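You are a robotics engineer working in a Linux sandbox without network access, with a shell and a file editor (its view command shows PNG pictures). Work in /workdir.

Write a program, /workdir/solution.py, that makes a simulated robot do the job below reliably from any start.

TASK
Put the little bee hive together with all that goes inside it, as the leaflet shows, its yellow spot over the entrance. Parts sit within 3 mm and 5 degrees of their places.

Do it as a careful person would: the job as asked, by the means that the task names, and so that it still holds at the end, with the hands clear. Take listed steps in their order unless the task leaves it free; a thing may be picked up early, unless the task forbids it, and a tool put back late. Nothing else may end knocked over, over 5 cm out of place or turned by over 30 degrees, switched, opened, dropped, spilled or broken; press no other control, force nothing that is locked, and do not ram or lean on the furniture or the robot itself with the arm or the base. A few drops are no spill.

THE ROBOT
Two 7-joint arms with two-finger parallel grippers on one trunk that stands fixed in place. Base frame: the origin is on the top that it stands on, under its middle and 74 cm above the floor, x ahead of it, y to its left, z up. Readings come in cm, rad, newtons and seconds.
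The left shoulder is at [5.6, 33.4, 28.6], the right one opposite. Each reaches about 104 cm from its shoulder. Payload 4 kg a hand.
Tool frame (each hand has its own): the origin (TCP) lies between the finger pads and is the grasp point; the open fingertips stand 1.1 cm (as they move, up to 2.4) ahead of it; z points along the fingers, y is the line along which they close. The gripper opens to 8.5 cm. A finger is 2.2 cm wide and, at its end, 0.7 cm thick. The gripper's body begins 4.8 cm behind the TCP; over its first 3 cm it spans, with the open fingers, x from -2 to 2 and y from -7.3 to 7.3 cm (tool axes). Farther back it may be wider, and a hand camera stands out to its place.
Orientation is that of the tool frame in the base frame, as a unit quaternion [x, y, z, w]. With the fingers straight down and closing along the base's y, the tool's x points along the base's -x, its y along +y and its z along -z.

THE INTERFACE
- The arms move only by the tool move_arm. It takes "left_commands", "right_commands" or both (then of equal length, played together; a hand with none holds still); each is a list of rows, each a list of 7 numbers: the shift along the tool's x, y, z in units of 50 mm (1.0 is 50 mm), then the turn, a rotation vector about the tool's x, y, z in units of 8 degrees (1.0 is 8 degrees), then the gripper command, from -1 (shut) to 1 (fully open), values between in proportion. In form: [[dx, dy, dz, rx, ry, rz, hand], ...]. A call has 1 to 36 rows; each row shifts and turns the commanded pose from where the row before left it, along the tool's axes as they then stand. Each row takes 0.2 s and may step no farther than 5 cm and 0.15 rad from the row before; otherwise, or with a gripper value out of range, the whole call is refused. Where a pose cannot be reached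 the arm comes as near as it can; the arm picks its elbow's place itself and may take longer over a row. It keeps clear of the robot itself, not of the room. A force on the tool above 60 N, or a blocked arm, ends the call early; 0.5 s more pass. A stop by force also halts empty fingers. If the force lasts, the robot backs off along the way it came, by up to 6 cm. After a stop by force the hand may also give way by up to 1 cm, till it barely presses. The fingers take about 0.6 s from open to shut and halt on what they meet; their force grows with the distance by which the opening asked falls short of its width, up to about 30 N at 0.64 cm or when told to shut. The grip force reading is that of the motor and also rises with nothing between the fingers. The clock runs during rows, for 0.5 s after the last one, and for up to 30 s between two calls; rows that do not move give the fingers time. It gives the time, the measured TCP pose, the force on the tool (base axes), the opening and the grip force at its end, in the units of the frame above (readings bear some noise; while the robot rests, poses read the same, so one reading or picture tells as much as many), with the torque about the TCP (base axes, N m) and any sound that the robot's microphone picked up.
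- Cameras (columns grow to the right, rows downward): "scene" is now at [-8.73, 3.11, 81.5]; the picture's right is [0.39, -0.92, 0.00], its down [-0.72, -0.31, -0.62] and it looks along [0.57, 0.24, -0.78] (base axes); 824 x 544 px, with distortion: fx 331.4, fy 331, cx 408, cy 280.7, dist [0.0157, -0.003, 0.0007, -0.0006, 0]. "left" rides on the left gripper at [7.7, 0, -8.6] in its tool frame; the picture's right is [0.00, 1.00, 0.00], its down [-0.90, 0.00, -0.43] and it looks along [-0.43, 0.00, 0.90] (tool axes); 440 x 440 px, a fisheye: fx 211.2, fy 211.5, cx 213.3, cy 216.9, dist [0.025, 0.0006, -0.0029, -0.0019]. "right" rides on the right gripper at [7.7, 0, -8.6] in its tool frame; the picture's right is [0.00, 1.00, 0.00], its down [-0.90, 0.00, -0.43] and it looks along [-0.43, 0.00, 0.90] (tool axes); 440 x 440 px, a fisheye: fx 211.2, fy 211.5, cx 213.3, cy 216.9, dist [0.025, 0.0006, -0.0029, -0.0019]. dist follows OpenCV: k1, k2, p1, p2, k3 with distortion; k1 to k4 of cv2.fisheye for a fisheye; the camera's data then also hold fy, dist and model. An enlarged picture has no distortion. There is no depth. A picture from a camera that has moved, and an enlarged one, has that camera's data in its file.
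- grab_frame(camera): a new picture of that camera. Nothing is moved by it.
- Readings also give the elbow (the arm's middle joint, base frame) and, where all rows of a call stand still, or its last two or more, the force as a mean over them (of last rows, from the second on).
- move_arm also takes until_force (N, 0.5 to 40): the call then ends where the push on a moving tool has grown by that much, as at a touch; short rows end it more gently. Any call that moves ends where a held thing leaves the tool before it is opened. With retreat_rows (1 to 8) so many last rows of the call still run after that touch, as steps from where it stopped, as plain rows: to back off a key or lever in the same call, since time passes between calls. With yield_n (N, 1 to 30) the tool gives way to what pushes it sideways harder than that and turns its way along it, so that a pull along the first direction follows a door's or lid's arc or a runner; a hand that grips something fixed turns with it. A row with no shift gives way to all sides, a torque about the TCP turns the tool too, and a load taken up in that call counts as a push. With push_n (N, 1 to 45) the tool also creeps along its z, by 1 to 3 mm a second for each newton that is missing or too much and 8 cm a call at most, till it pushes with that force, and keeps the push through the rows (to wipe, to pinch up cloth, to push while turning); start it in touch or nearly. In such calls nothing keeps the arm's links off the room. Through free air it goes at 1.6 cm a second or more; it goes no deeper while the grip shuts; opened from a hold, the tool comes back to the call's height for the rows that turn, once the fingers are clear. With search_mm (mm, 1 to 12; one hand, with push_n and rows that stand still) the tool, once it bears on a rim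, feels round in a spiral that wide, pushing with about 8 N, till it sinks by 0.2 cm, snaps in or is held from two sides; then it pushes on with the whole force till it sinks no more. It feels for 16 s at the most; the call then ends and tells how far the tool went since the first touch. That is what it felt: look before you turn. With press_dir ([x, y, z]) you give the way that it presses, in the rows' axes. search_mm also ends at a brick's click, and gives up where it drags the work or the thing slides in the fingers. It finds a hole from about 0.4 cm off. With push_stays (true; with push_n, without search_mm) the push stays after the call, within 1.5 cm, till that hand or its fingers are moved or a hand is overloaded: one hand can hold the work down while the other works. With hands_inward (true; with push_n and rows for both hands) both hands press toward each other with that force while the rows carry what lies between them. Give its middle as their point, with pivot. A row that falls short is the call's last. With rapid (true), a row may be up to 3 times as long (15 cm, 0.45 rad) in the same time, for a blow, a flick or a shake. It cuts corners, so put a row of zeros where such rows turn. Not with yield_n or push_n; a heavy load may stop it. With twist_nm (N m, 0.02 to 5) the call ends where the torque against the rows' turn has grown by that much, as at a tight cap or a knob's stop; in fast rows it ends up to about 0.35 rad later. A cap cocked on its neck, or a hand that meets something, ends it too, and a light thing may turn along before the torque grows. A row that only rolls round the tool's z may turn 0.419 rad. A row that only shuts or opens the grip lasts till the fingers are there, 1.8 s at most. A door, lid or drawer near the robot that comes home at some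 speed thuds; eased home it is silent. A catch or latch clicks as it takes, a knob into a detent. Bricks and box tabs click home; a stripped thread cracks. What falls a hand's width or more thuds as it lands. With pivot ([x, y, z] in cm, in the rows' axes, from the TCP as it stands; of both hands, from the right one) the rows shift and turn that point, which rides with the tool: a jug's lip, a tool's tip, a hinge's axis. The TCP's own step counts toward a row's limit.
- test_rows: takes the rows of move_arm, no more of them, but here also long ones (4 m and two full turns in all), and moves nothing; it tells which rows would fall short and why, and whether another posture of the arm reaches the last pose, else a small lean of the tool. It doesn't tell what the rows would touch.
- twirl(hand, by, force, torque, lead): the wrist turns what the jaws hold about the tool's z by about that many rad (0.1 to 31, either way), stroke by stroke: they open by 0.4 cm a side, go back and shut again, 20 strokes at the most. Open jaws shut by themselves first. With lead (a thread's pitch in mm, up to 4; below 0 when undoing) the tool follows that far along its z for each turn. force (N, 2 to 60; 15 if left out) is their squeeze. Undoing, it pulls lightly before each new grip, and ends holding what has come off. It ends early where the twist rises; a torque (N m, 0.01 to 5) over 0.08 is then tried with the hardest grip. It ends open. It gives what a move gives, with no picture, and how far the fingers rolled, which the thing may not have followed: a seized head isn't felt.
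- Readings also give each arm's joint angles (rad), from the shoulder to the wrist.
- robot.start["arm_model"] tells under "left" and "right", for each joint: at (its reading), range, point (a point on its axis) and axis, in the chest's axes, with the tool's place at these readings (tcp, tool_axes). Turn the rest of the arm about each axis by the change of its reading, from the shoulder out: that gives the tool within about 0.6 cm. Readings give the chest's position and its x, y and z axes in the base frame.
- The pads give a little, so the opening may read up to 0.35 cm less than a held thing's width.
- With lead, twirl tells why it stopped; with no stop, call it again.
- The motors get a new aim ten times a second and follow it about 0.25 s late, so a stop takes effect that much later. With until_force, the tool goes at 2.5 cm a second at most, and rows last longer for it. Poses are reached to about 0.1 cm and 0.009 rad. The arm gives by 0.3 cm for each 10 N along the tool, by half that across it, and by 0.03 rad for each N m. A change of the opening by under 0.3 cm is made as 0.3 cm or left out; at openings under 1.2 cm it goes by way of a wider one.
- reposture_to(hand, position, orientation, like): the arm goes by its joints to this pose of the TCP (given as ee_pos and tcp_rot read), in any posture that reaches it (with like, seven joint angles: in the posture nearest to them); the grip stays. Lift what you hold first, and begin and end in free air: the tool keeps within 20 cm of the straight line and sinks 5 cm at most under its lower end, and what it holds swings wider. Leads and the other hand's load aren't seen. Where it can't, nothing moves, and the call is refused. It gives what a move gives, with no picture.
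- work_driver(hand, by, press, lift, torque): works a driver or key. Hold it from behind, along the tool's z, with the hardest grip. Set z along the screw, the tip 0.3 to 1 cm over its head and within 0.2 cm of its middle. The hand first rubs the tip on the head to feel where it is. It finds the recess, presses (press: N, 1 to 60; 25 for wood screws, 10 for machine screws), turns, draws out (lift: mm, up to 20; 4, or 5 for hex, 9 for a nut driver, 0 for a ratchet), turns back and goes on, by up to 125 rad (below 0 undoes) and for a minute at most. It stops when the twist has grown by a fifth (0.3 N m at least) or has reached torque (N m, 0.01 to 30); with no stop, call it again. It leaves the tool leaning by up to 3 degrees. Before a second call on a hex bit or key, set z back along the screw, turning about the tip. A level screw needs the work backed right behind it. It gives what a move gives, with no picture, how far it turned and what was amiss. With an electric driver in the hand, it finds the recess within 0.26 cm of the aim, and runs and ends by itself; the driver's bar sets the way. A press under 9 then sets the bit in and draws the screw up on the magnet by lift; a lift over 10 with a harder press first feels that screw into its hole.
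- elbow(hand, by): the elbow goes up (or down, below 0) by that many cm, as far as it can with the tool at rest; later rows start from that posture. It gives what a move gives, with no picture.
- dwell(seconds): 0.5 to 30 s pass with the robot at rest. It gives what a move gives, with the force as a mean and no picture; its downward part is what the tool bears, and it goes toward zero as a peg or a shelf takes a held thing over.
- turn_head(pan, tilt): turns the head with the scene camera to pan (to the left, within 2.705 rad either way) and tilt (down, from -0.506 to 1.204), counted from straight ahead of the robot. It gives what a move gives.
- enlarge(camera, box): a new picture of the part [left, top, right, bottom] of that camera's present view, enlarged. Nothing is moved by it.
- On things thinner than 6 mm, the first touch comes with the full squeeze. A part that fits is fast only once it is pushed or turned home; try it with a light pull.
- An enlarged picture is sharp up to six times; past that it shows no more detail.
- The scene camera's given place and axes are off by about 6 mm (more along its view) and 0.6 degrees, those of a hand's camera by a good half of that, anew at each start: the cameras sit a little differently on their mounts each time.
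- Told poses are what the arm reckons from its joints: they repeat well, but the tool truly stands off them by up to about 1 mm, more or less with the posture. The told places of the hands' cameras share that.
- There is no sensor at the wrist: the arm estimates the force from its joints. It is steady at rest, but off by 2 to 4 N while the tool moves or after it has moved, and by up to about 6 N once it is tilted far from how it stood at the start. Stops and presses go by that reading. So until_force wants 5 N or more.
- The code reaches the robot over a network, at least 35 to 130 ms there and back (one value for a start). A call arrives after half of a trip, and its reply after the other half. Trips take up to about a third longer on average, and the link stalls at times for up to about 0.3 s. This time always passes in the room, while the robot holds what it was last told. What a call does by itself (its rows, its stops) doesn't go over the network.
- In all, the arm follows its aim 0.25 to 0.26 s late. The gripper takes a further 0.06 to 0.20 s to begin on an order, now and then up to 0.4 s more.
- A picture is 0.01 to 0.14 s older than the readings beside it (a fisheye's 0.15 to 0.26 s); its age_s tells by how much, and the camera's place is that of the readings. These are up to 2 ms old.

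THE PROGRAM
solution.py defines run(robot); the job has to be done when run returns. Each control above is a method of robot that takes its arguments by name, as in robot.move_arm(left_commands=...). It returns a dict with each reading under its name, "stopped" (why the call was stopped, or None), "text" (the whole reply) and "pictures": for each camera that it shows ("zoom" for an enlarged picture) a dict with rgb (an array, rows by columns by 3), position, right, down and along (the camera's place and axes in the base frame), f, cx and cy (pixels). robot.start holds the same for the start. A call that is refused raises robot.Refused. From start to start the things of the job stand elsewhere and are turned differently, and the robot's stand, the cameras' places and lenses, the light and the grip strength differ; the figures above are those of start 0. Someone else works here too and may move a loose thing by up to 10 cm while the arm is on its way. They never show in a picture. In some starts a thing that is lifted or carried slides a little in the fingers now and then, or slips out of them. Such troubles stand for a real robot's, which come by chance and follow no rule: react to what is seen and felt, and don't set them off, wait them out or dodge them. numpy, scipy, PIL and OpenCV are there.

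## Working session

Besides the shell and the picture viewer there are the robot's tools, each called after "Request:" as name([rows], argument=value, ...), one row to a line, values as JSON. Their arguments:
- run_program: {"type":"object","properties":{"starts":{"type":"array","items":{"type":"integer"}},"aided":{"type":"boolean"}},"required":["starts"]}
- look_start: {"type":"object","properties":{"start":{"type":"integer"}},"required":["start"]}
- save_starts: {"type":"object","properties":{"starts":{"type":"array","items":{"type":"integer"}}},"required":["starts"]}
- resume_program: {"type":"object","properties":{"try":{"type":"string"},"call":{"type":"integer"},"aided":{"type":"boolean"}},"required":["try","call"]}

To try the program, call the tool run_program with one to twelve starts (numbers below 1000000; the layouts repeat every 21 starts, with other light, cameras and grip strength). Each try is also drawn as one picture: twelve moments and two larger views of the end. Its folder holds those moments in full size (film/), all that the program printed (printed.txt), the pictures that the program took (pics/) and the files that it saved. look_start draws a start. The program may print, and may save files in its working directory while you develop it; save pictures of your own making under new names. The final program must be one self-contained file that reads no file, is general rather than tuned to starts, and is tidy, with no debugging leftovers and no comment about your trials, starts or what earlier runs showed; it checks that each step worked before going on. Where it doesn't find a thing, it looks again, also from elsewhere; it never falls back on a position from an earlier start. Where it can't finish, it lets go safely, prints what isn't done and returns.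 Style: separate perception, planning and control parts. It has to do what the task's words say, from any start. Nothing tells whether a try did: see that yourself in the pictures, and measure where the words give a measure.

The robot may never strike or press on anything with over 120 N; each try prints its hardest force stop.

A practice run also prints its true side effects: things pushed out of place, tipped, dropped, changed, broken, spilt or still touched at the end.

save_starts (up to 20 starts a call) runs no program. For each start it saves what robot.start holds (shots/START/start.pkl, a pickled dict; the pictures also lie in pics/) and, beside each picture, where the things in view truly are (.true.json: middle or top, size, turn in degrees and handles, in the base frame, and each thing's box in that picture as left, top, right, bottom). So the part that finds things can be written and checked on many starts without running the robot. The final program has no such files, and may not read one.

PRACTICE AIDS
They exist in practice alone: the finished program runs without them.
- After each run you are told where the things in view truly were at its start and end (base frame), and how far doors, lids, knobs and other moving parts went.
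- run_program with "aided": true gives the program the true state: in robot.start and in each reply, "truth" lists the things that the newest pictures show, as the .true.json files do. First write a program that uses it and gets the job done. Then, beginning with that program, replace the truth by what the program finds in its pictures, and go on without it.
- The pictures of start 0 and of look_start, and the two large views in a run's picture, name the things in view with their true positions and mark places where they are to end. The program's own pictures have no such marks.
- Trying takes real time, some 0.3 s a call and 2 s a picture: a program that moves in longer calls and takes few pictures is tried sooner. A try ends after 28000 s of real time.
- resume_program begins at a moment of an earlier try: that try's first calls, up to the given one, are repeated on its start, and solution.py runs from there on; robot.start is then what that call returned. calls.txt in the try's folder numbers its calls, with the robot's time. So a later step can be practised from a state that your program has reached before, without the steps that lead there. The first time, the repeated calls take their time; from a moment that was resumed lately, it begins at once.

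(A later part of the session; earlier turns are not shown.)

```bash
cd /workdir; sed -n 331,629p src/e_percept.py
```

```text
        return poses[np.argsort(-scores)[:np.clip((scores > 0.7 * scores.max()).sum(), 3000, 24000)]]

    def best(self, poses, slack, count, apart=0.0):
        """The best poses, each some way off the better ones."""
        scores = self.scores(poses, slack)
        poses = poses[np.argsort(-scores)[:count * 60 if apart else count]]
        marks = poses[:, :3] @ np.c_[self.shape.middle + self.shape.radius * np.c_[X, Y].T, (1, 1)].T
        kept, left = [], np.ones(len(poses), bool)
        while apart and left.any() and len(kept) < count:
            kept.append(left.argmax())
            left &= np.linalg.norm(marks - marks[kept[-1]], axis=1).max(1) > apart
        return poses[kept] if apart else poses

    def around(self, poses, shifts, turns):
        """Each pose with every shift and every turn about the thing's middle."""
        middles = poses[:, :3, :3] @ self.shape.middle + poses[:, :3, 3]
        result = np.tile(np.eye(4), (len(poses), len(turns), len(shifts), 1, 1))
        matrices = Rotation.from_rotvec(turns).as_matrix() @ poses[:, None, :3, :3]
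        result[..., :3, :3] = matrices[:, :, None]
        result[..., :3, 3] = (middles[:, None] - matrices @ self.shape.middle)[:, :, None] + shifts
        return result.reshape(-1, 4, 4)

    def narrow(self, poses, reach, axes=(X, Y, Z), count=1):
        """The best poses within reach of the given ones, shifted along two axes and turned about a third."""
        while reach > 0.25:
            step = reach / 3
            shifts = np.array([a * axes[0] + b * axes[1] for a, b in product(steps(reach, step), repeat=2)])
            turns = np.outer(steps(reach, step) / max(self.shape.radius, 3), axes[2])
            turns = np.zeros((1, 3)) if self.kind in ROUND and abs(poses[0, :3, 2] @ axes[2]) > 0.9 else turns
            poses = self.best(self.around(poses, shifts, turns), step, count, apart=reach)
            reach = step
        return poses

    def standing_in(self, area, height):
        """Likely poses of the thing, upright at this height within an area."""
        spots = grid(area, self.step).reshape(-1, 2)
        feet = np.c_[spots, np.full(len(spots), height + 0.3)]
        for shape, frame in self.solids if self.kind != "board" else ():
            feet = feet[shape.solid_at(transform(inverse(frame), feet)) < 0]
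        poses = self.around(np.eye(4)[None], feet - 0.3 * Z, self.headings)
        poses = self.best(self.likely(poses), self.step, 14, apart=1.5 * self.step)
        return self.narrow(poses, self.step, count=6)

    def dropped(self, turns, spots, ground, corner):
        """For each turn and spot, the pose in which the thing first touches a map of heights."""
        probes = self.shape.skin[::len(self.shape.skin) // 60 + 1]
        points = (np.concatenate([self.shape.corners, probes]) - self.shape.middle) @ turns.transpose(0, 2, 1)
        poses = np.tile(np.eye(4), (len(turns), len(spots), 1, 1))
        for k, (turn, some) in enumerate(zip(turns, points)):
            cells = np.clip((spots[:, None] + some[:, :2] - corner) / CELL + 0.5, 0, np.array(ground.shape) - 1).astype(int)
            poses[k, :, :3, :3] = turn
            poses[k, :, :3, 3] = np.c_[spots, (ground[cells[..., 0], cells[..., 1]] - some[:, 2]).max(1)] \
                - turn @ self.shape.middle
        return poses.reshape(-1, 4, 4)

    def jostle(self, poses, reach, count):
        """Improves poses by random shifts and turns that grow smaller, and keeps the best."""
        random = np.random.default_rng(0)
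        while reach > 0.25:
            trials = np.repeat(poses[:, None], 160, 1)
            middles = trials[:, 1:, :3, :3] @ self.shape.middle + trials[:, 1:, :3, 3]
            shifts, turns = random.normal(0, reach / 2.5, (2, 159, 3)) * random.uniform(0.3, 1.2, (159, 1))
            trials[:, 1:, :3, :3] = Rotation.from_rotvec(1.5 * turns / self.shape.radius).as_matrix() @ trials[:, 1:, :3, :3]
            trials[:, 1:, :3, 3] = middles + shifts - trials[:, 1:, :3, :3] @ self.shape.middle
            scores = np.array([self.scores(group, reach / 2) for group in trials])
            order = np.argsort(-scores.max(1))[:max(count, int(0.75 * len(poses)))]
            poses, reach = trials[order, scores.argmax(1)[order]], 0.8 * reach
        return poses[:count]

    def fallen_in(self, area, supports):
        """Likely poses of the thing after a fall within an area, any way up, on or against the supports."""
        low, high = bounds(np.array(area), self.shape.radius)
        tops = heights(supports, grid((low, high), CELL)).astype(np.float32)
        grounds = tops, cv2.erode(tops, np.ones((5, 5)))
        flat = np.array([pose(turn=heading)[:3, :3] @ lie[:3, :3] for lie in self.shape.lies for heading in self.headings])
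        turns = np.concatenate([flat, Rotation.random(500, 0).as_matrix()])
        spots = grid(area, self.step).reshape(-1, 2)
        promise = np.max([self.scores(self.dropped(turn[None], spots, ground, low), 2 * self.step)
                          for turn in turns[::23] for ground in grounds], 0)
        spots = spots[np.argsort(-promise)[:90]]
        poses = np.concatenate([self.likely(self.dropped(turns, spots, ground, low)) for ground in grounds])
        poses = self.jostle(self.best(poses, self.step, 50, apart=1.5 * self.step), 1.5 * self.step, 4)
        flips = Rotation.create_group("O").as_rotvec() @ poses[0, :3, :3].T
        return [*poses, *self.jostle(self.around(poses[:1], np.zeros((1, 3)), flips), self.step, 8)]


def overlaps(thing, scenery):
    """Whether a thing would reach into another or into the leaflet's room."""
    solids = solids_of(other for other in without(scenery, thing) if not (thing.kind in ROUND and other.kind == "crown"))
    solids += [(KEEP_OUT, other.pose) for other in scenery if other.kind == "board"]
    return thing.kind != "board" and gap(solids_of([thing]), solids, 0) < -0.3


def choose(views, thing, poses, freedom_of, scenery, along=(), habit=0.0):
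    """Fits the thing from each pose, leaves it at the best and returns the evidence; habit favours the first."""
    others = [other for freedom in along for other in freedom.things]
    before, results = [other.pose for other in others], []
    for start in poses:
        thing.pose = start
        fit(views, [freedom_of(thing), *along], scenery)
        score = evidence(views, thing, scenery) * (0.4 if overlaps(thing, scenery) else 1)
        results.append((score + habit * (not results), score, thing.pose, [other.pose for other in others],
                        [view.wobble for view in views]))
        for other, frame in zip(others, before):
            other.pose = frame
    _, score, thing.pose, frames, wobbles = max(results, key=lambda result: result[0])
    for other, frame in zip(others, frames):
        other.pose = frame
    for view, wobble in zip(views, wobbles):
        view.wobble = wobble
    return score


def without(things, *left_out):
    return [thing for thing in things if thing not in left_out]


def resting(thing):
    return standing([thing])


def relocate(views, thing, scenery, reach, freedom_of=resting, axes=(X, Y, Z), along=()):
    """Looks for the thing near where it is thought to be. Returns the evidence."""
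    found = Search(views, thing.kind, without(scenery, thing)).narrow(thing.pose[None], reach, axes, count=2)
    return choose(views, thing, [thing.pose, *found], freedom_of, scenery, along, habit=0.06)


def find(views, thing, scenery, area):
    """Looks for the thing standing upright anywhere in an area. Returns the evidence for the best guess."""
    height = {"board": 0.0, "plug": BOARD_HEIGHT + 0.2}.get(thing.kind, BOARD_HEIGHT)
    poses = Search(views, thing.kind, without(scenery, thing)).standing_in(area, height)
    return choose(views, thing, poses, resting, scenery)


def find_fallen(views, thing, scenery, area, guesses):
    """Looks for the thing any way up, in an area and near some poses. False, and nothing changes, if in vain."""
    before, others = thing.pose, without(scenery, thing)
    search = Search(views, thing.kind, others)
    poses = [*guesses, *search.jostle(np.array(guesses), 1.5, 2), *search.standing_in(area, BOARD_HEIGHT)[:3],
             *search.fallen_in(area, solids_of(others))]
    if choose(views, thing, poses, unbound, scenery) < SURE + 0.05:
        thing.pose = before
        return False
    relabel(thing)
    lay_flat(thing)
    return True


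def lay_flat(thing):
    """Puts a thing that lies on the board, as nearly as can be seen, exactly onto it."""
    thing.settled = False
    for lie in thing.shape.lies:
        up = thing.pose[:3, :3] @ lie[2, :3]
        rise = transform(lie, thing.shape.middle)[2] + BOARD_HEIGHT - thing.middle[2]
        if up[2] > np.cos(min(0.3 / thing.shape.radius, 0.1)) and abs(rise) < 0.15:
            thing.pose, thing.settled = shifted(turned(thing.pose, np.cross(up, Z), thing.middle), Z * rise), True


def relabel(thing):
    """Of the poses in which a symmetrical part looks the same, gives it the plainest."""
    frame = thing.pose
    if thing.kind in ROUND:
        level = abs(frame[2, 2]) > 0.95
        spin = np.arctan2(frame[1, 0], frame[1, 1]) if level else np.arctan2(frame[2, 1], -frame[2, 0])
        thing.pose = frame @ pose(turn=-Z * spin)
    elif thing.kind in ("fondant", "excluder") and frame[2, 2] < 0:
        thing.pose = turned(frame, frame[:3, 1] * np.pi, thing.middle)


# ------------------------------------------------------------------------ the scene

CERTAIN, SURE, DOUBTFUL = 0.6, 0.45, 0.3  # evidence
LANDMARKS = ("body", "feeder", "floor", "roof")
KIT = (*LANDMARKS, "board", "fondant", "frame", "frame", "frame", "frame", "excluder", "crown", "block", "plug", "cork")


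class Scene:
    """Where the things are and how the cameras sit, as the pictures have shown."""

    def __init__(self):
        self.things, self.hive = [], []
        self.mounts = {"scene": Mount(0.0007), **{hand: Mount(0.002) for hand in HANDS}}

    def one(self, kind):
        return next((thing for thing in self.things if thing.kind == kind), None)

    @property
    def corners(self):
        return np.concatenate([thing.corners for thing in self.things])

    @property
    def loose(self):
        return [thing for thing in without(self.things, *self.hive) if thing.kind not in FIXTURES]

    def area(self, point=(0, 0), reach=1000.0):
        """The part of the board, and of the table beside and behind it, that lies within reach of a point."""
        low, high = bounds(self.one("board").corners[:, :2], 5)
        low[0] += 5
        middle = np.clip(point[:2], low, high)
        return np.maximum(low, middle - reach), np.minimum(high, middle + reach)

    def missing(self, kinds):
        known = [thing.kind for thing in self.things]
        return [kind for k, kind in enumerate(kinds) if kinds[:k + 1].count(kind) > known.count(kind)]

    def discover(self, views, kinds, area):
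        """Looks for those of the kinds that are not yet known."""
        for kind in self.missing(kinds):
            thing = Thing(kind, np.eye(4))
            least = SURE if kind in (*LANDMARKS, "board") else CERTAIN
            if find(views, thing, [*self.things, thing], self.area() if self.one("board") else area) > least:
                self.things.append(thing)
                if kind == "board":
                    thing.pose = thing.pose @ pose(turn=Z * np.pi * (thing.pose[0, 0] < 0))
                    self.things.append(Thing("rack", thing.pose))

    def calibrate(self, head, hands):
        """Sets the cameras' mounts right by the things that all of them see."""
        before = {thing: thing.middle for thing in self.things}
        self.things = [thing for thing in self.things if relocate(hands, thing, self.things, 4) > DOUBTFUL]
        if self.things:
            shift = np.median([thing.middle - before[thing] for thing in self.things], 0)
            head.mount.error = inverse(head.told) @ shifted(head.told @ head.mount.error, shift)
            self.refine([head, *hands], (0.4, 0.25, 0.12, 0.06))

    def refine(self, views, blurs=(0.12, 0.06, 0.04)):
        fit(views, [resting(thing) for thing in self.things], self.things, blurs, calibrate=True)
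        for thing in self.things:
            relabel(thing)

    def confirm(self, views, thing):
        """Measures a loose thing anew. False, and nothing changes, if it isn't near its place."""
        before = thing.pose
        if relocate(views, thing, self.things, 1.5, resting if thing.settled else unbound) < SURE:
            thing.pose = before
            return False
        relabel(thing)
        return True

    def recover(self, views, thing, area, guesses):
        """Looks in an area for a thing, any way up, and for what it has upset. False if it isn't found."""
        upset = [other for other in without(self.loose, thing) if evidence(views, other, self.things, unseen=1.0) < DOUBTFUL]
        if not find_fallen(views, thing, without(self.things, *upset), area, guesses):
            return False
        while upset:
            other = upset.pop()
            find_fallen(views, other, without(self.things, *upset), self.area(other.middle, 13), [other.pose])
        return True

    def let_fall(self, thing):
        """Takes it that a part which has slipped out went straight down."""
        others = solids_of(without(self.things, thing))
        while thing.corners[:, 2].min() > 0.5 and gap([(thing.shape, shifted(thing.pose, -0.3 * Z))], others, 0) > -0.1:
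            thing.pose = shifted(thing.pose, -0.3 * Z)

    def take_in(self, thing, seat):
        """Counts a part as one with the hive from now on, level and at the height of its seat."""
        local = inverse(seat) @ thing.pose
        thing.pose = seat @ pose(transform(local, thing.shape.middle) * (1, 1, 0), Z * np.arctan2(local[1, 0], local[0, 0]))
        self.hive.append(thing)

    def hive_evidence(self, views):
        scores = [evidence(views, thing, self.things, None) for thing in self.hive if thing.shape.radius > 10]
        return max([score for score in scores if score is not None] or [SURE])

    def trace_hive(self, views):
        """Follows the hive as a whole if it has been moved."""
        marker = self.one("body") if self.one("body") in self.hive else self.hive[0]
        before, places = marker.pose, [inverse(marker.pose) @ thing.pose for thing in self.hive]
        search = Search(views, marker.kind, without(self.things, *self.hive))
        results = []
        for start in (before, *search.standing_in(self.area(marker.middle, 13), before[2, 3])):
            for thing, place in zip(self.hive, places):
                thing.pose = start @ place
            fit(views, [standing(self.hive)], self.things)
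            results.append((self.hive_evidence(views) - 0.03 * angle_between(before, marker.pose), marker.pose))
        score, best = max(results, key=lambda result: result[0])
        for thing, place in zip(self.hive, places):
            thing.pose = (best if score > SURE else before) @ place
        return score > SURE

    def refresh(self, views):
        """Follows whatever the views show to have been set down elsewhere."""
        for thing in self.loose:
            before = thing.pose
            if thing.settled and evidence(views, thing, self.things, unseen=1.0) < DOUBTFUL \
                    and find(views, thing, self.things, self.area(thing.middle, 13)) < CERTAIN:
                thing.pose = before
        if self.hive_evidence(views) < SURE:
            self.trace_hive(views)

    def measure(self, views, thing, tool=None):
        """Measures a part, held by a tool or let go, together with the hive. False if either isn't seen."""
        fit(views, [standing(self.hive)], self.things)
        if self.hive_evidence(views) < SURE and not self.trace_hive(views) and self.hive_evidence(views) < DOUBTFUL:
            return False
        freedom_of = unbound if tool is None else lambda thing: gripped(thing, tool)
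        axes = (X, Z, Y) if tool is None else tool[:3, [0, 2, 1]].T
        return relocate(views, thing, self.things, 1.5, freedom_of, axes, [standing(self.hive)]) > SURE - 0.05
```

```bash
cd /workdir; cat src/f_planning.py
```

```text
# ======================================================================== planning

class Setback(Exception):
    """Something went wrong that another attempt may mend."""


class Impasse(Exception):
    """The job cannot be taken further."""


@dataclass(frozen=True)
class Step:
    """A part, what bears it, its seat there, how far above the seat the two first meet and the push that it needs."""
    kind: str
    base: str
    seat: tuple
    entry: float
    press: float = 0.0


STEPS = (
    Step("block", "floor", (4.55, ENTRANCE, 1.2), 1.4),
    Step("body", "floor", (-1.25, 0, 2.6), 0.95),
    Step("excluder", "body", (0, GROOVE, -1.4), 11.4),
    *(Step("frame", "body", (0, slot, 0.8), 9.2) for slot in FRAME_SLOTS),
    Step("feeder", "body", (0, FEEDER_SLOT, 3.4), 7.3),
    Step("fondant", "feeder", (0, 0, 0.35), 7.15),
    Step("crown", "body", (0, 0, 10), 0.9),
    Step("cork", "crown", (0, BIG_HOLE, 1.1), 0.7, press=14),
    Step("plug", "crown", (0, SMALL_HOLE, -0.7), 2.5, press=14),
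    Step("roof", "crown", (0, 0, -0.8), 4.5),
)

# ------------------------------------------------------------------------ grips

TILTS = np.radians([0, 8, -8, 15, -15, 23, -23, 32, -32, 45, -45])
FAN = np.radians(np.arange(0, 360, 15))
DIAMETERS = [np.array([-np.sin(angle), np.cos(angle), 0]) for angle in FAN[:12]]


@dataclass(frozen=True, eq=False)
class Grip:
    """In a part's frame: the tool, the way that it comes in, the width between the pads, and how poor a choice it is."""
    tool: np.ndarray
    way: np.ndarray
    width: float
    cost: float


@dataclass(frozen=True)
class Handling:
    grips: list  # with which the part can be put in
    pinches: list  # with which it can be taken up when it has fallen over, to be handed on
    spins: int = 2  # how many ways round it fits
    release: float = 1.2  # how far the fingers open to let go
    soft: bool = False


def pinch(point, axis, angle, beyond, width):
    """The tool closing along an axis and turned about it, with its fingertips so far beyond a point."""
    ahead = X if axis[2] else -Z
    tool = pose(turn=axis * angle) @ pose(turn=np.c_[np.cross(axis, ahead), axis, ahead])
    return shifted(tool, point + tool[:3, 2] * (beyond - fingertip(width)))


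def from_above(spots, width, depths, tilts=TILTS, cost=0.0):
    """Grips at points of a part's top, each with its line of closing; the fingers reach down to the depths."""
    beyond = lambda depth, tilt: (depth / 2 - 1.1 * abs(np.sin(tilt))) / np.cos(tilt)
    return [Grip(pinch(spot - Z * depth / 2, side * axis, tilt, beyond(depth, tilt), width),
                 -Z, width, cost + 4 * abs(tilt) + 1.5 * min(rank, 2) + 3 * shallow)
            for (rank, (spot, axis)), (shallow, depth), tilt, side
            in product(enumerate(spots), enumerate(depths), tilts, SIDES)]


def all_round(spots, width, beyonds, angles=FAN, cost=0.0):
    """Grips at points within a part from all sides of the line of closing; the fingers reach so far beyond them."""
    tools = [(pinch(spot, side * axis, angle, beyond, width), shallow)
             for (spot, axis), (shallow, beyond), angle, side in product(spots, enumerate(beyonds), angles, SIDES)]
    return [Grip(tool, tool[:3, 2], width, cost + 2 * shallow) for tool, shallow in tools]


def walls(x, y, z):
    return ((-x, 0, z), X), ((x, 0, z), X), ((0, -y, z), Y), ((0, y, z), Y)


def along_x(xs, z, axis):
    return [((x, 0, z), axis) for x in xs]


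def along_y(ys, z, axis):
    return [((0, y, z), axis) for y in ys]


def across(z):
    return [(z * Z, axis) for axis in DIAMETERS]


FLAT = FAN[[6, 18]]
HANDLING = {
    "block": Handling(
        from_above(along_y((0, -1.5, 1.5), 1.4, X), 1.2, (1.2, 0.9)),
        all_round(along_y((0,), 0.7, Y), 6.0, (0.3, 0)) + all_round(along_y((-2, 2), 0.7, Z), 1.4, (0.3, 0), cost=1)
        + all_round(along_y((-2, 2), 0.7, X), 1.2, (0.3, 0), cost=1), release=0.8),
    "body": Handling(
        from_above(walls(5.8, 8.9, 10), 1.2, (3.2, 2.6)), all_round(walls(5.8, 8.9, 1.5), 1.2, (1.5, 0)), spins=1),
    "excluder": Handling(
        from_above(along_x((0, -2.5, 2.5), 12.1, Y), 0.4, (2.4, 1.4)),
        all_round([spot for z in (1.2, 6, 11) for spot in along_x((-4, 4), z, Y)], 0.4, (1,))),
    "frame": Handling(
        from_above(along_x((0, -2.5, 2.5), 10.1, Y), 1.4, (1.7, 1.1, 0.6)),
        all_round([spot for z in (0.5, 4, 9.2) for spot in along_x((-4.4, 4.4), z, Y)], 1.4, (1,))
        + all_round(along_x((-4.5, 4.5), 4, X), 0.53, (-0.25,), FLAT)
        + all_round(along_x((0, -2.7, 2.7), 0.3, Z), 0.6, (-0.25,), FLAT, cost=1)
        + all_round(along_x((-2.7, 2.7), 9.35, Z), 1.5, (-0.25,), FLAT), release=0.4),
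    "feeder": Handling(
        from_above(along_x((0, -2, 2), 7.5, Y), 4.2, (1.6, 0.8))
        + from_above(along_x((-5.2, 5.2), 7.5, X), 1.0, (1.3, 0.9), cost=6),
        all_round(along_x((-3.5, 3.5), 3, Y), 4.2, (1, 0)) + all_round(along_x((-3.5, 3.5), 3.75, Z), 7.5, (1, 0), cost=1),
        release=0.6),
    "fondant": Handling(
        from_above(along_x((0, -2, 2), 6.8, Y), 3.2, (1.7, 1.0)),
        all_round(along_x((-2.8, 2.8), 2.5, Y), 3.2, (1, 0)) + all_round(along_x((-2.8, 2.8), 3.4, Z), 6.8, (1, 0), cost=1),
        release=0.5, soft=True),
    "crown": Handling(
        from_above(walls(6.1, 9.2, 3.7), 0.6, (1.7, 1.3)), all_round(walls(6.1, 9.2, 0), 0.6, (1, 0.4)), spins=1),
    "cork": Handling(
        from_above(across(2.1), 3.2, (1.15, 0.8), TILTS[:7]), all_round(across(1.4), 3.2, (0.5, 0.3)), spins=4, release=0.8),
    "plug": Handling(
        from_above(across(3.8), 2.2, (1.1, 0.8), TILTS[:7]),
        all_round(across(1.2), 1.2, (0.6, 0.1)) + all_round(across(1.0), 1.2, (0.3,), cost=2), spins=4, release=0.8),
    "roof": Handling(
        from_above(along_y((0,), 7.2, X), 1.76, (1.8, 1.3)), all_round(walls(6.9, 10, 1.5), 0.6, (1.5, 0))),
}

# ------------------------------------------------------------------------ plans

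HOVER, STAGE = 2.5, 9.0  # fingertips off a part, and off one that the other hand holds
LIFT, APPROACH = 4.0, 2.5  # a part off its place, and over its entry
EMPTY_ROOM, LOADED_ROOM = 4.0, 2.4  # round a hand on its way
EASY_REACH = 69.0  # ahead of the robot, with the fingers straight down
MEETING_POINTS = list(product((48, 55), (-10, 0, 10), (24, 30, 36)))
MEETING_TURNS = Rotation.random(2000, 0).as_matrix()
SHOVES = [(*shift, 0) for distance in (4, 8, 13) for shift in circle(distance, corners=12)]
SHOVING_TOOLS = [tool_pose((0, 0, 0), np.array([*lean, 0, roll])) for roll in steps(2.4, 0.8)
                 for lean in ((0, 0), *circle(0.3, corners=8), *circle(0.6, corners=8))]


def miss_of(thing, seat):
    """How a part stands off a pose: the shift of its middle, its tilt and its turn."""
    local = inverse(seat) @ thing.pose
    turn = 0.0 if thing.kind in ROUND else np.arctan2(local[1, 0], local[0, 0])
    period = 2 * np.pi / HANDLING[thing.kind].spins
    return (transform(local, thing.shape.middle) - thing.shape.middle, tilt_of(local),
            abs((turn + period / 2) % period - period / 2))


def seated(thing, seat, slack=1.0):
    shift, tilt, turn = miss_of(thing, seat)
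    return max(length(shift[:2]) / 0.26, abs(shift[2]) / 0.2, tilt / 0.065, turn / 0.065) < slack


def strain(hand, tool):
    """How awkward a pose is for the arm."""
    angles = lean_and_roll(tool)
    return max(length(wrist_of(tool) - shoulder(hand)) - 66, 0) / 3 + 0.1 * angles[3] ** 2 + length(angles[:3]) ** 2


def cheapest_first(options):
    return [option for _, option in sorted(options, key=lambda each: each[0])]


def station(point, roll, height):
    """A pose from which a hand's camera looks down on a point."""
    return pose((point[0] - (1 if roll else 5), point[1], height), -0.21 * Y) @ pose(turn=roll * Z) @ FACING


def route(hand, start, end, load, obstacles, room, rise=0.0):
    """Waypoints straight up, across and straight down: the lowest way that leaves room, or None."""
    raised = lambda tool, height: shifted(tool, Z * max(height - tool[2, 3], 0))
    first = start[2, 3] + rise
    for margin, height in product((room, room / 2, room / 5), min(first, end[2, 3]) + np.arange(0, 29, 1.5)):
        up, over = raised(start, max(height, first)), raised(end, height)
        count = 3 + int(length(over[:3, 3] - up[:3, 3]) / 2.5 + 8 * angle_between(up, over))
        way = [between(up, over, share) for share in np.linspace(0, 1, count)]
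        reached = [within_reach(hand, tool) for tool in way]
        if reached[-1 if up[2, 3] == start[2, 3] else 0] and reached == sorted(reached) \
                and all(gap(load(tool), obstacles, margin + 0.1) >= margin for tool in way[1:]):
            return [up, over, end]
    return None


@dataclass(eq=False)
class Plan:
    """How one hand takes a part to a place: to its seat, or to where the other hand takes it over."""
    thing: Thing
    hand: str
    grip: Grip
    base: Thing
    place: np.ndarray = None  # in the base's frame
    entry: float = 0.0
    press: float = 0.0
    opening: float = FULL_OPENING
    taker: "Plan" = None

    @property
    def grasp(self):
        return self.thing.pose @ self.grip.tool

    @property
    def released(self):
        """The opening with which the fingers let go."""
        return np.clip(self.grip.width + HANDLING[self.thing.kind].release, 1.6, FULL_OPENING)

    def drawn_back(self, tool, room=HOVER):
        """The tool, drawn back from where it grips until the fingertips are so far off the part."""
        way, tips = self.grip.way, [(side * 1.1, 0, fingertip(self.grip.width)) for side in SIDES]
        depth = (transform(self.grip.tool, tips) @ way).max() - (self.thing.shape.corners @ way).min()
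        return tool @ pose(-self.grip.tool[:3, :3].T @ way * (depth + room))

    def clear(self, tool, opening, obstacles, margin):
        """Whether the hand has room at a grip and on its way in or out."""
        back = self.drawn_back(tool)
        return all(gap(hand_solids(tool + (back - tool) * share, opening), obstacles, margin + 0.1) > margin
                   for share in (0, 0.3, 0.6, 1))

    def seat(self, height=0.0):
        return shifted(self.base.pose @ self.place, Z * height)

    def tool(self, height=0.0):
        return self.seat(height) @ self.grip.tool

    def load(self, tool):
        return [*hand_solids(tool, self.grip.width), (self.thing.shape, tool @ inverse(self.grip.tool))]


class Planner:
    """Chooses grips, places and where to look from."""

    def __init__(self, scene):
        self.scene = scene
        self.tried = []  # a grip that has been used on the present part is a second choice

    def obstacles(self, *left_out):
        return [*solids_of(without(self.scene.things, *left_out)), (KEEP_OUT, self.scene.one("board").pose)]

    def watcher(self, hand):
        """The other hand at its post."""
        return hand_solids(self.post(other_hand(hand)), FULL_OPENING)

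    def around(self, plan):
        """What the hand and its load have to keep clear of."""
        return self.obstacles(plan.thing) + self.watcher(plan.hand)

    def next_part(self, step):
        """Of the loose parts for a step, the one nearest to the hive."""
        self.tried = []
        return min((thing for thing in self.scene.loose if thing.kind == step.kind),
                   key=lambda thing: length(thing.middle - self.scene.hive[0].middle))

    def seat(self, step):
        return self.scene.one(step.base).pose @ pose(step.seat)

    def plan(self, step, thing):
        """The best plan for a part as it lies: with one hand if that can be done, else with two, else None."""
        plan = next(chain(self.direct(step, thing), self.relays(step, thing)), None)
        self.tried += [plan.grip] if plan else []
        return plan

    def grasps(self, thing, grips):
        """The hands and grips with which a part is within reach, each with its cost."""
        aside = thing.middle[1] - self.scene.hive[0].middle[1]
        for (hand, side), grip in product(HANDS.items(), grips):
            tool = thing.pose @ grip.tool
            if tool[2, 2] < -0.2 and within_reach(hand, tool) and within_reach(hand, shifted(tool, Z * (LIFT + 2))):
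                yield grip.cost + strain(hand, tool) + max(-aside * side - 8, 0) / 3 + self.tried.count(grip), hand, grip

    def finishes(self, step, thing, hand, grip):
        """The plans in which a hand with this grip reaches the seat, each with its cost."""
        spins = HANDLING[step.kind].spins
        for spin in np.arange(spins) * 2 * np.pi / spins:
            plan = Plan(thing, hand, grip, self.scene.one(step.base), pose(step.seat, Z * spin), step.entry, step.press)
            if within_reach(hand, plan.tool()) and within_reach(hand, plan.tool(step.entry + 2 * APPROACH)):
                yield strain(hand, plan.tool()), plan

    def direct(self, step, thing):
        for plan in cheapest_first((cost + more + 0.5 * angle_between(plan.grasp, plan.tool()), plan)
                                   for cost, hand, grip in self.grasps(thing, HANDLING[step.kind].grips)
                                   for more, plan in self.finishes(step, thing, hand, grip)):
            if self.drop(plan) is not None and self.can_take(plan) \
                    and self.can_carry(plan, plan.grasp, plan.tool(plan.entry + APPROACH), LIFT):
                yield plan

    def relays(self, step, thing):
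        handling = HANDLING[step.kind]
        givers = cheapest_first((cost, Plan(thing, hand, grip, self.scene.one("board")))
                                for cost, hand, grip in self.grasps(thing, handling.pinches + handling.grips))
        for giver in islice(filter(self.can_take, givers), 16):
            for giver.taker in islice(self.takers(step, giver, giver.grasp), 3):
                if self.meet(giver, giver.taker):
                    yield giver

    def takers(self, step, giver, tool):
        """The plans in which the other hand takes a part from one that holds it with its tool at a pose."""
        holding = hand_solids(tool, giver.grip.width)
        for plan in cheapest_first((grip.cost + cost, plan) for grip in HANDLING[step.kind].grips
                                   for cost, plan in self.finishes(step, giver.thing, other_hand(giver.hand), grip)):
            if giver.clear(tool, giver.released, hand_solids(plan.grasp, plan.grip.width), 0.35) \
                    and self.open_for(plan, holding, 0.35) and self.drop(plan) is not None:
                yield plan

    def meet(self, giver, taker):
        """Gives the giver a place in the air at which both hands have room. False if there is none."""
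        options, turns = [], MEETING_TURNS
        for plan in (giver, taker):
            ways = turns @ plan.grip.tool[:3, 2]
            turns = turns[(ways[:, 2] < 0.1) & (ways[:, 1] * HANDS[plan.hand] < -0.3)]
        for turn, point in product(turns, MEETING_POINTS):
            frame = pose(point - turn @ giver.thing.shape.middle, turn)
            tools = [(plan, frame @ plan.grip.tool) for plan in (giver, taker)]
            if all(within_reach(plan.hand, tool) and within_reach(plan.hand, plan.drawn_back(tool, STAGE))
                   for plan, tool in tools):
                options.append((sum(strain(plan.hand, tool) for plan, tool in tools) + point[2] / 20, frame))
        obstacles = {giver: self.around(giver), taker: self.obstacles(taker.thing)}
        roomy = (frame for frame in cheapest_first(options)
                 if all(gap(plan.load(frame @ plan.grip.tool), obstacles[plan], 4) == 4 for plan in obstacles))
        for frame in islice(roomy, 4):
            giver.place, took = inverse(giver.base.pose) @ frame, frame @ taker.grip.tool
            if self.can_carry(giver, giver.grasp, giver.tool(), LIFT) \
                    and self.can_carry(taker, took, taker.tool(taker.entry + APPROACH), 0) \
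                    and self.can_travel(taker, taker.drawn_back(took, STAGE), giver.load(giver.tool())):
                return True
        return False

    def can_take(self, plan):
        return self.open_for(plan, self.around(plan), 0.04) \
            and self.can_travel(plan, plan.drawn_back(plan.grasp), self.watcher(plan.hand) + solids_of([plan.thing]))

    def can_travel(self, plan, end, others):
        return route(plan.hand, self.post(plan.hand), end, lambda tool: hand_solids(tool, plan.opening),
                     self.obstacles(plan.thing) + others, EMPTY_ROOM) is not None

    def can_carry(self, plan, start, end, rise):
        return route(plan.hand, start, end, plan.load, self.around(plan), LOADED_ROOM, rise) is not None

    @staticmethod
    def open_for(plan, obstacles, margin):
        """Gives a plan the widest opening that has room on the way in. False if there is none."""
        fits = lambda room: plan.clear(plan.grasp, plan.grip.width + room, obstacles, margin)
        if not (fits(0.35) and plan.clear(plan.grasp, plan.grip.width + 0.35, solids_of([plan.thing]), 0.04)):
            return False
        plan.opening = plan.grip.width + next((room for room in (2.0, 1.4, 0.9, 0.6) if fits(room) and fits(1.3 * room)
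                                               and plan.grip.width + room <= FULL_OPENING), 0.35)
        return True

    def drop(self, plan):
        """How far above its seat a part has to be let go for the fingers to stay clear; None if too far."""
        obstacles, most = self.obstacles(plan.thing), 0.0 if plan.press else 0.4 * plan.entry
        clear = lambda height: all(gap(hand_solids(plan.tool(height), opening), obstacles, 0.2) > 0.06
                                   for opening in (plan.released, plan.grip.width))
        return next(height for height in (*np.arange(0, most, 0.1), most) if clear(height)) if clear(most) else None

    def rooms(self, thing, spots):
        """How far each spot is from the other things that rise above it; tall ones count as nearer."""
        taken = np.concatenate([transform(other.pose, other.shape.skin[::2]) for other in without(self.scene.things, thing)])
        lines = taken - spots[:, None]
        return np.where(lines[..., 2] > 0.3, length(lines[..., :2]) - 0.3 * lines[..., 2], np.inf).min(1)

    def resting_place(self, plan):
        """The tool's pose with which a held part stands on the roomiest spot of the board that the hand reaches."""
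        board = self.scene.one("board")
        spots = grid(bounds(board.shape.corners[:, :2], -7), 2.0).reshape(-1, 2)
        spots = transform(board.pose, np.c_[spots, np.full(len(spots), BOARD_HEIGHT)])
        spots = spots[np.argsort(-self.rooms(plan.thing, spots))]
        tools = (pose(spot, plan.seat()[:3, :3]) @ plan.grip.tool for spot in spots)
        return next(tool for tool in tools if within_reach(plan.hand, shifted(tool, Z * 12)))

    def shove(self, thing):
        """A hand and the waypoints along which its shut fingers push a hemmed-in part to more room, or None."""
        foot = np.append(thing.middle[:2], thing.corners[:, 2].min())
        low, high = bounds(self.scene.hive[0].corners if foot[2] > 8 else self.scene.one("board").corners, -3)
        shifts = np.array([shift for shift in SHOVES if ((low < foot + shift) & (foot + shift < high))[:2].all()] or [0 * Z])
        ends, obstacles = foot + shifts, self.obstacles(thing)
        costs = 0.2 * length(shifts) + np.maximum(ends[:, 0] - EASY_REACH, 0) - np.minimum(self.rooms(thing, ends), 7)
        for shift in shifts[np.argsort(costs)]:
            if all(gap([(thing.shape, shifted(thing.pose, some + 0.2 * Z))], obstacles, 0) > -0.1
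                   for some in np.linspace(0 * Z, shift, 12)):
                if found := next(self.pushes(thing, foot, shift), None):
                    return found
        return None

    def pushes(self, thing, foot, shift):
        """The hands and waypoints with which shut fingers come down behind a part, push it and go up again."""
        way = unit(shift)
        behind = foot + way * (((thing.corners - foot) @ way).min() - 1.5)
        reach = pose(-Z * (np.ptp(thing.corners[:, 2]) + HOVER))
        options = []
        for hand, tool in product(HANDS, SHOVING_TOOLS):
            start = shifted(tool, behind - tool[:3, 2] * fingertip(0) + Z * (0.2 + np.abs(tool[2, :2]) @ (1.1, 0.7)))
            end = shifted(start, shift + 0.6 * way)
            path = [start @ reach, start, end, shifted(end, -way) @ reach]
            if all(within_reach(hand, tool) for tool in path):
                options.append((strain(hand, start), (hand, path)))
        for hand, path in cheapest_first(options):
            around = self.obstacles(thing) + self.watcher(hand)
            legs = zip(path, path[1:], (around + solids_of([thing]), around, around))
            if all(gap(hand_solids(tool, 0), obstacles, 0.2) > 0.1
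                   for one, other, obstacles in legs for tool in np.linspace(other, one, 6)):
                yield hand, path

    def post(self, hand):
        """Where an idle hand watches the hive from."""
        side, middle = HANDS[hand], self.scene.hive[0].middle
        return pose((middle[0] - 6, middle[1] + 28.5 * side, 34), -0.26 * Y) @ pose(turn=-0.96 * side * X) @ FACING

    def lookout(self, hand, point, roll):
        """The pose nearest over a point from which a hand can look down on it."""
        height = self.scene.corners[:, 2].max() + 10
        poses = (station(point + (shoulder(hand) - point) * share, roll, height) for share in np.arange(0, 0.6, 0.04))
        return next((tool for tool in poses if within_reach(hand, tool)), self.post(hand))
```

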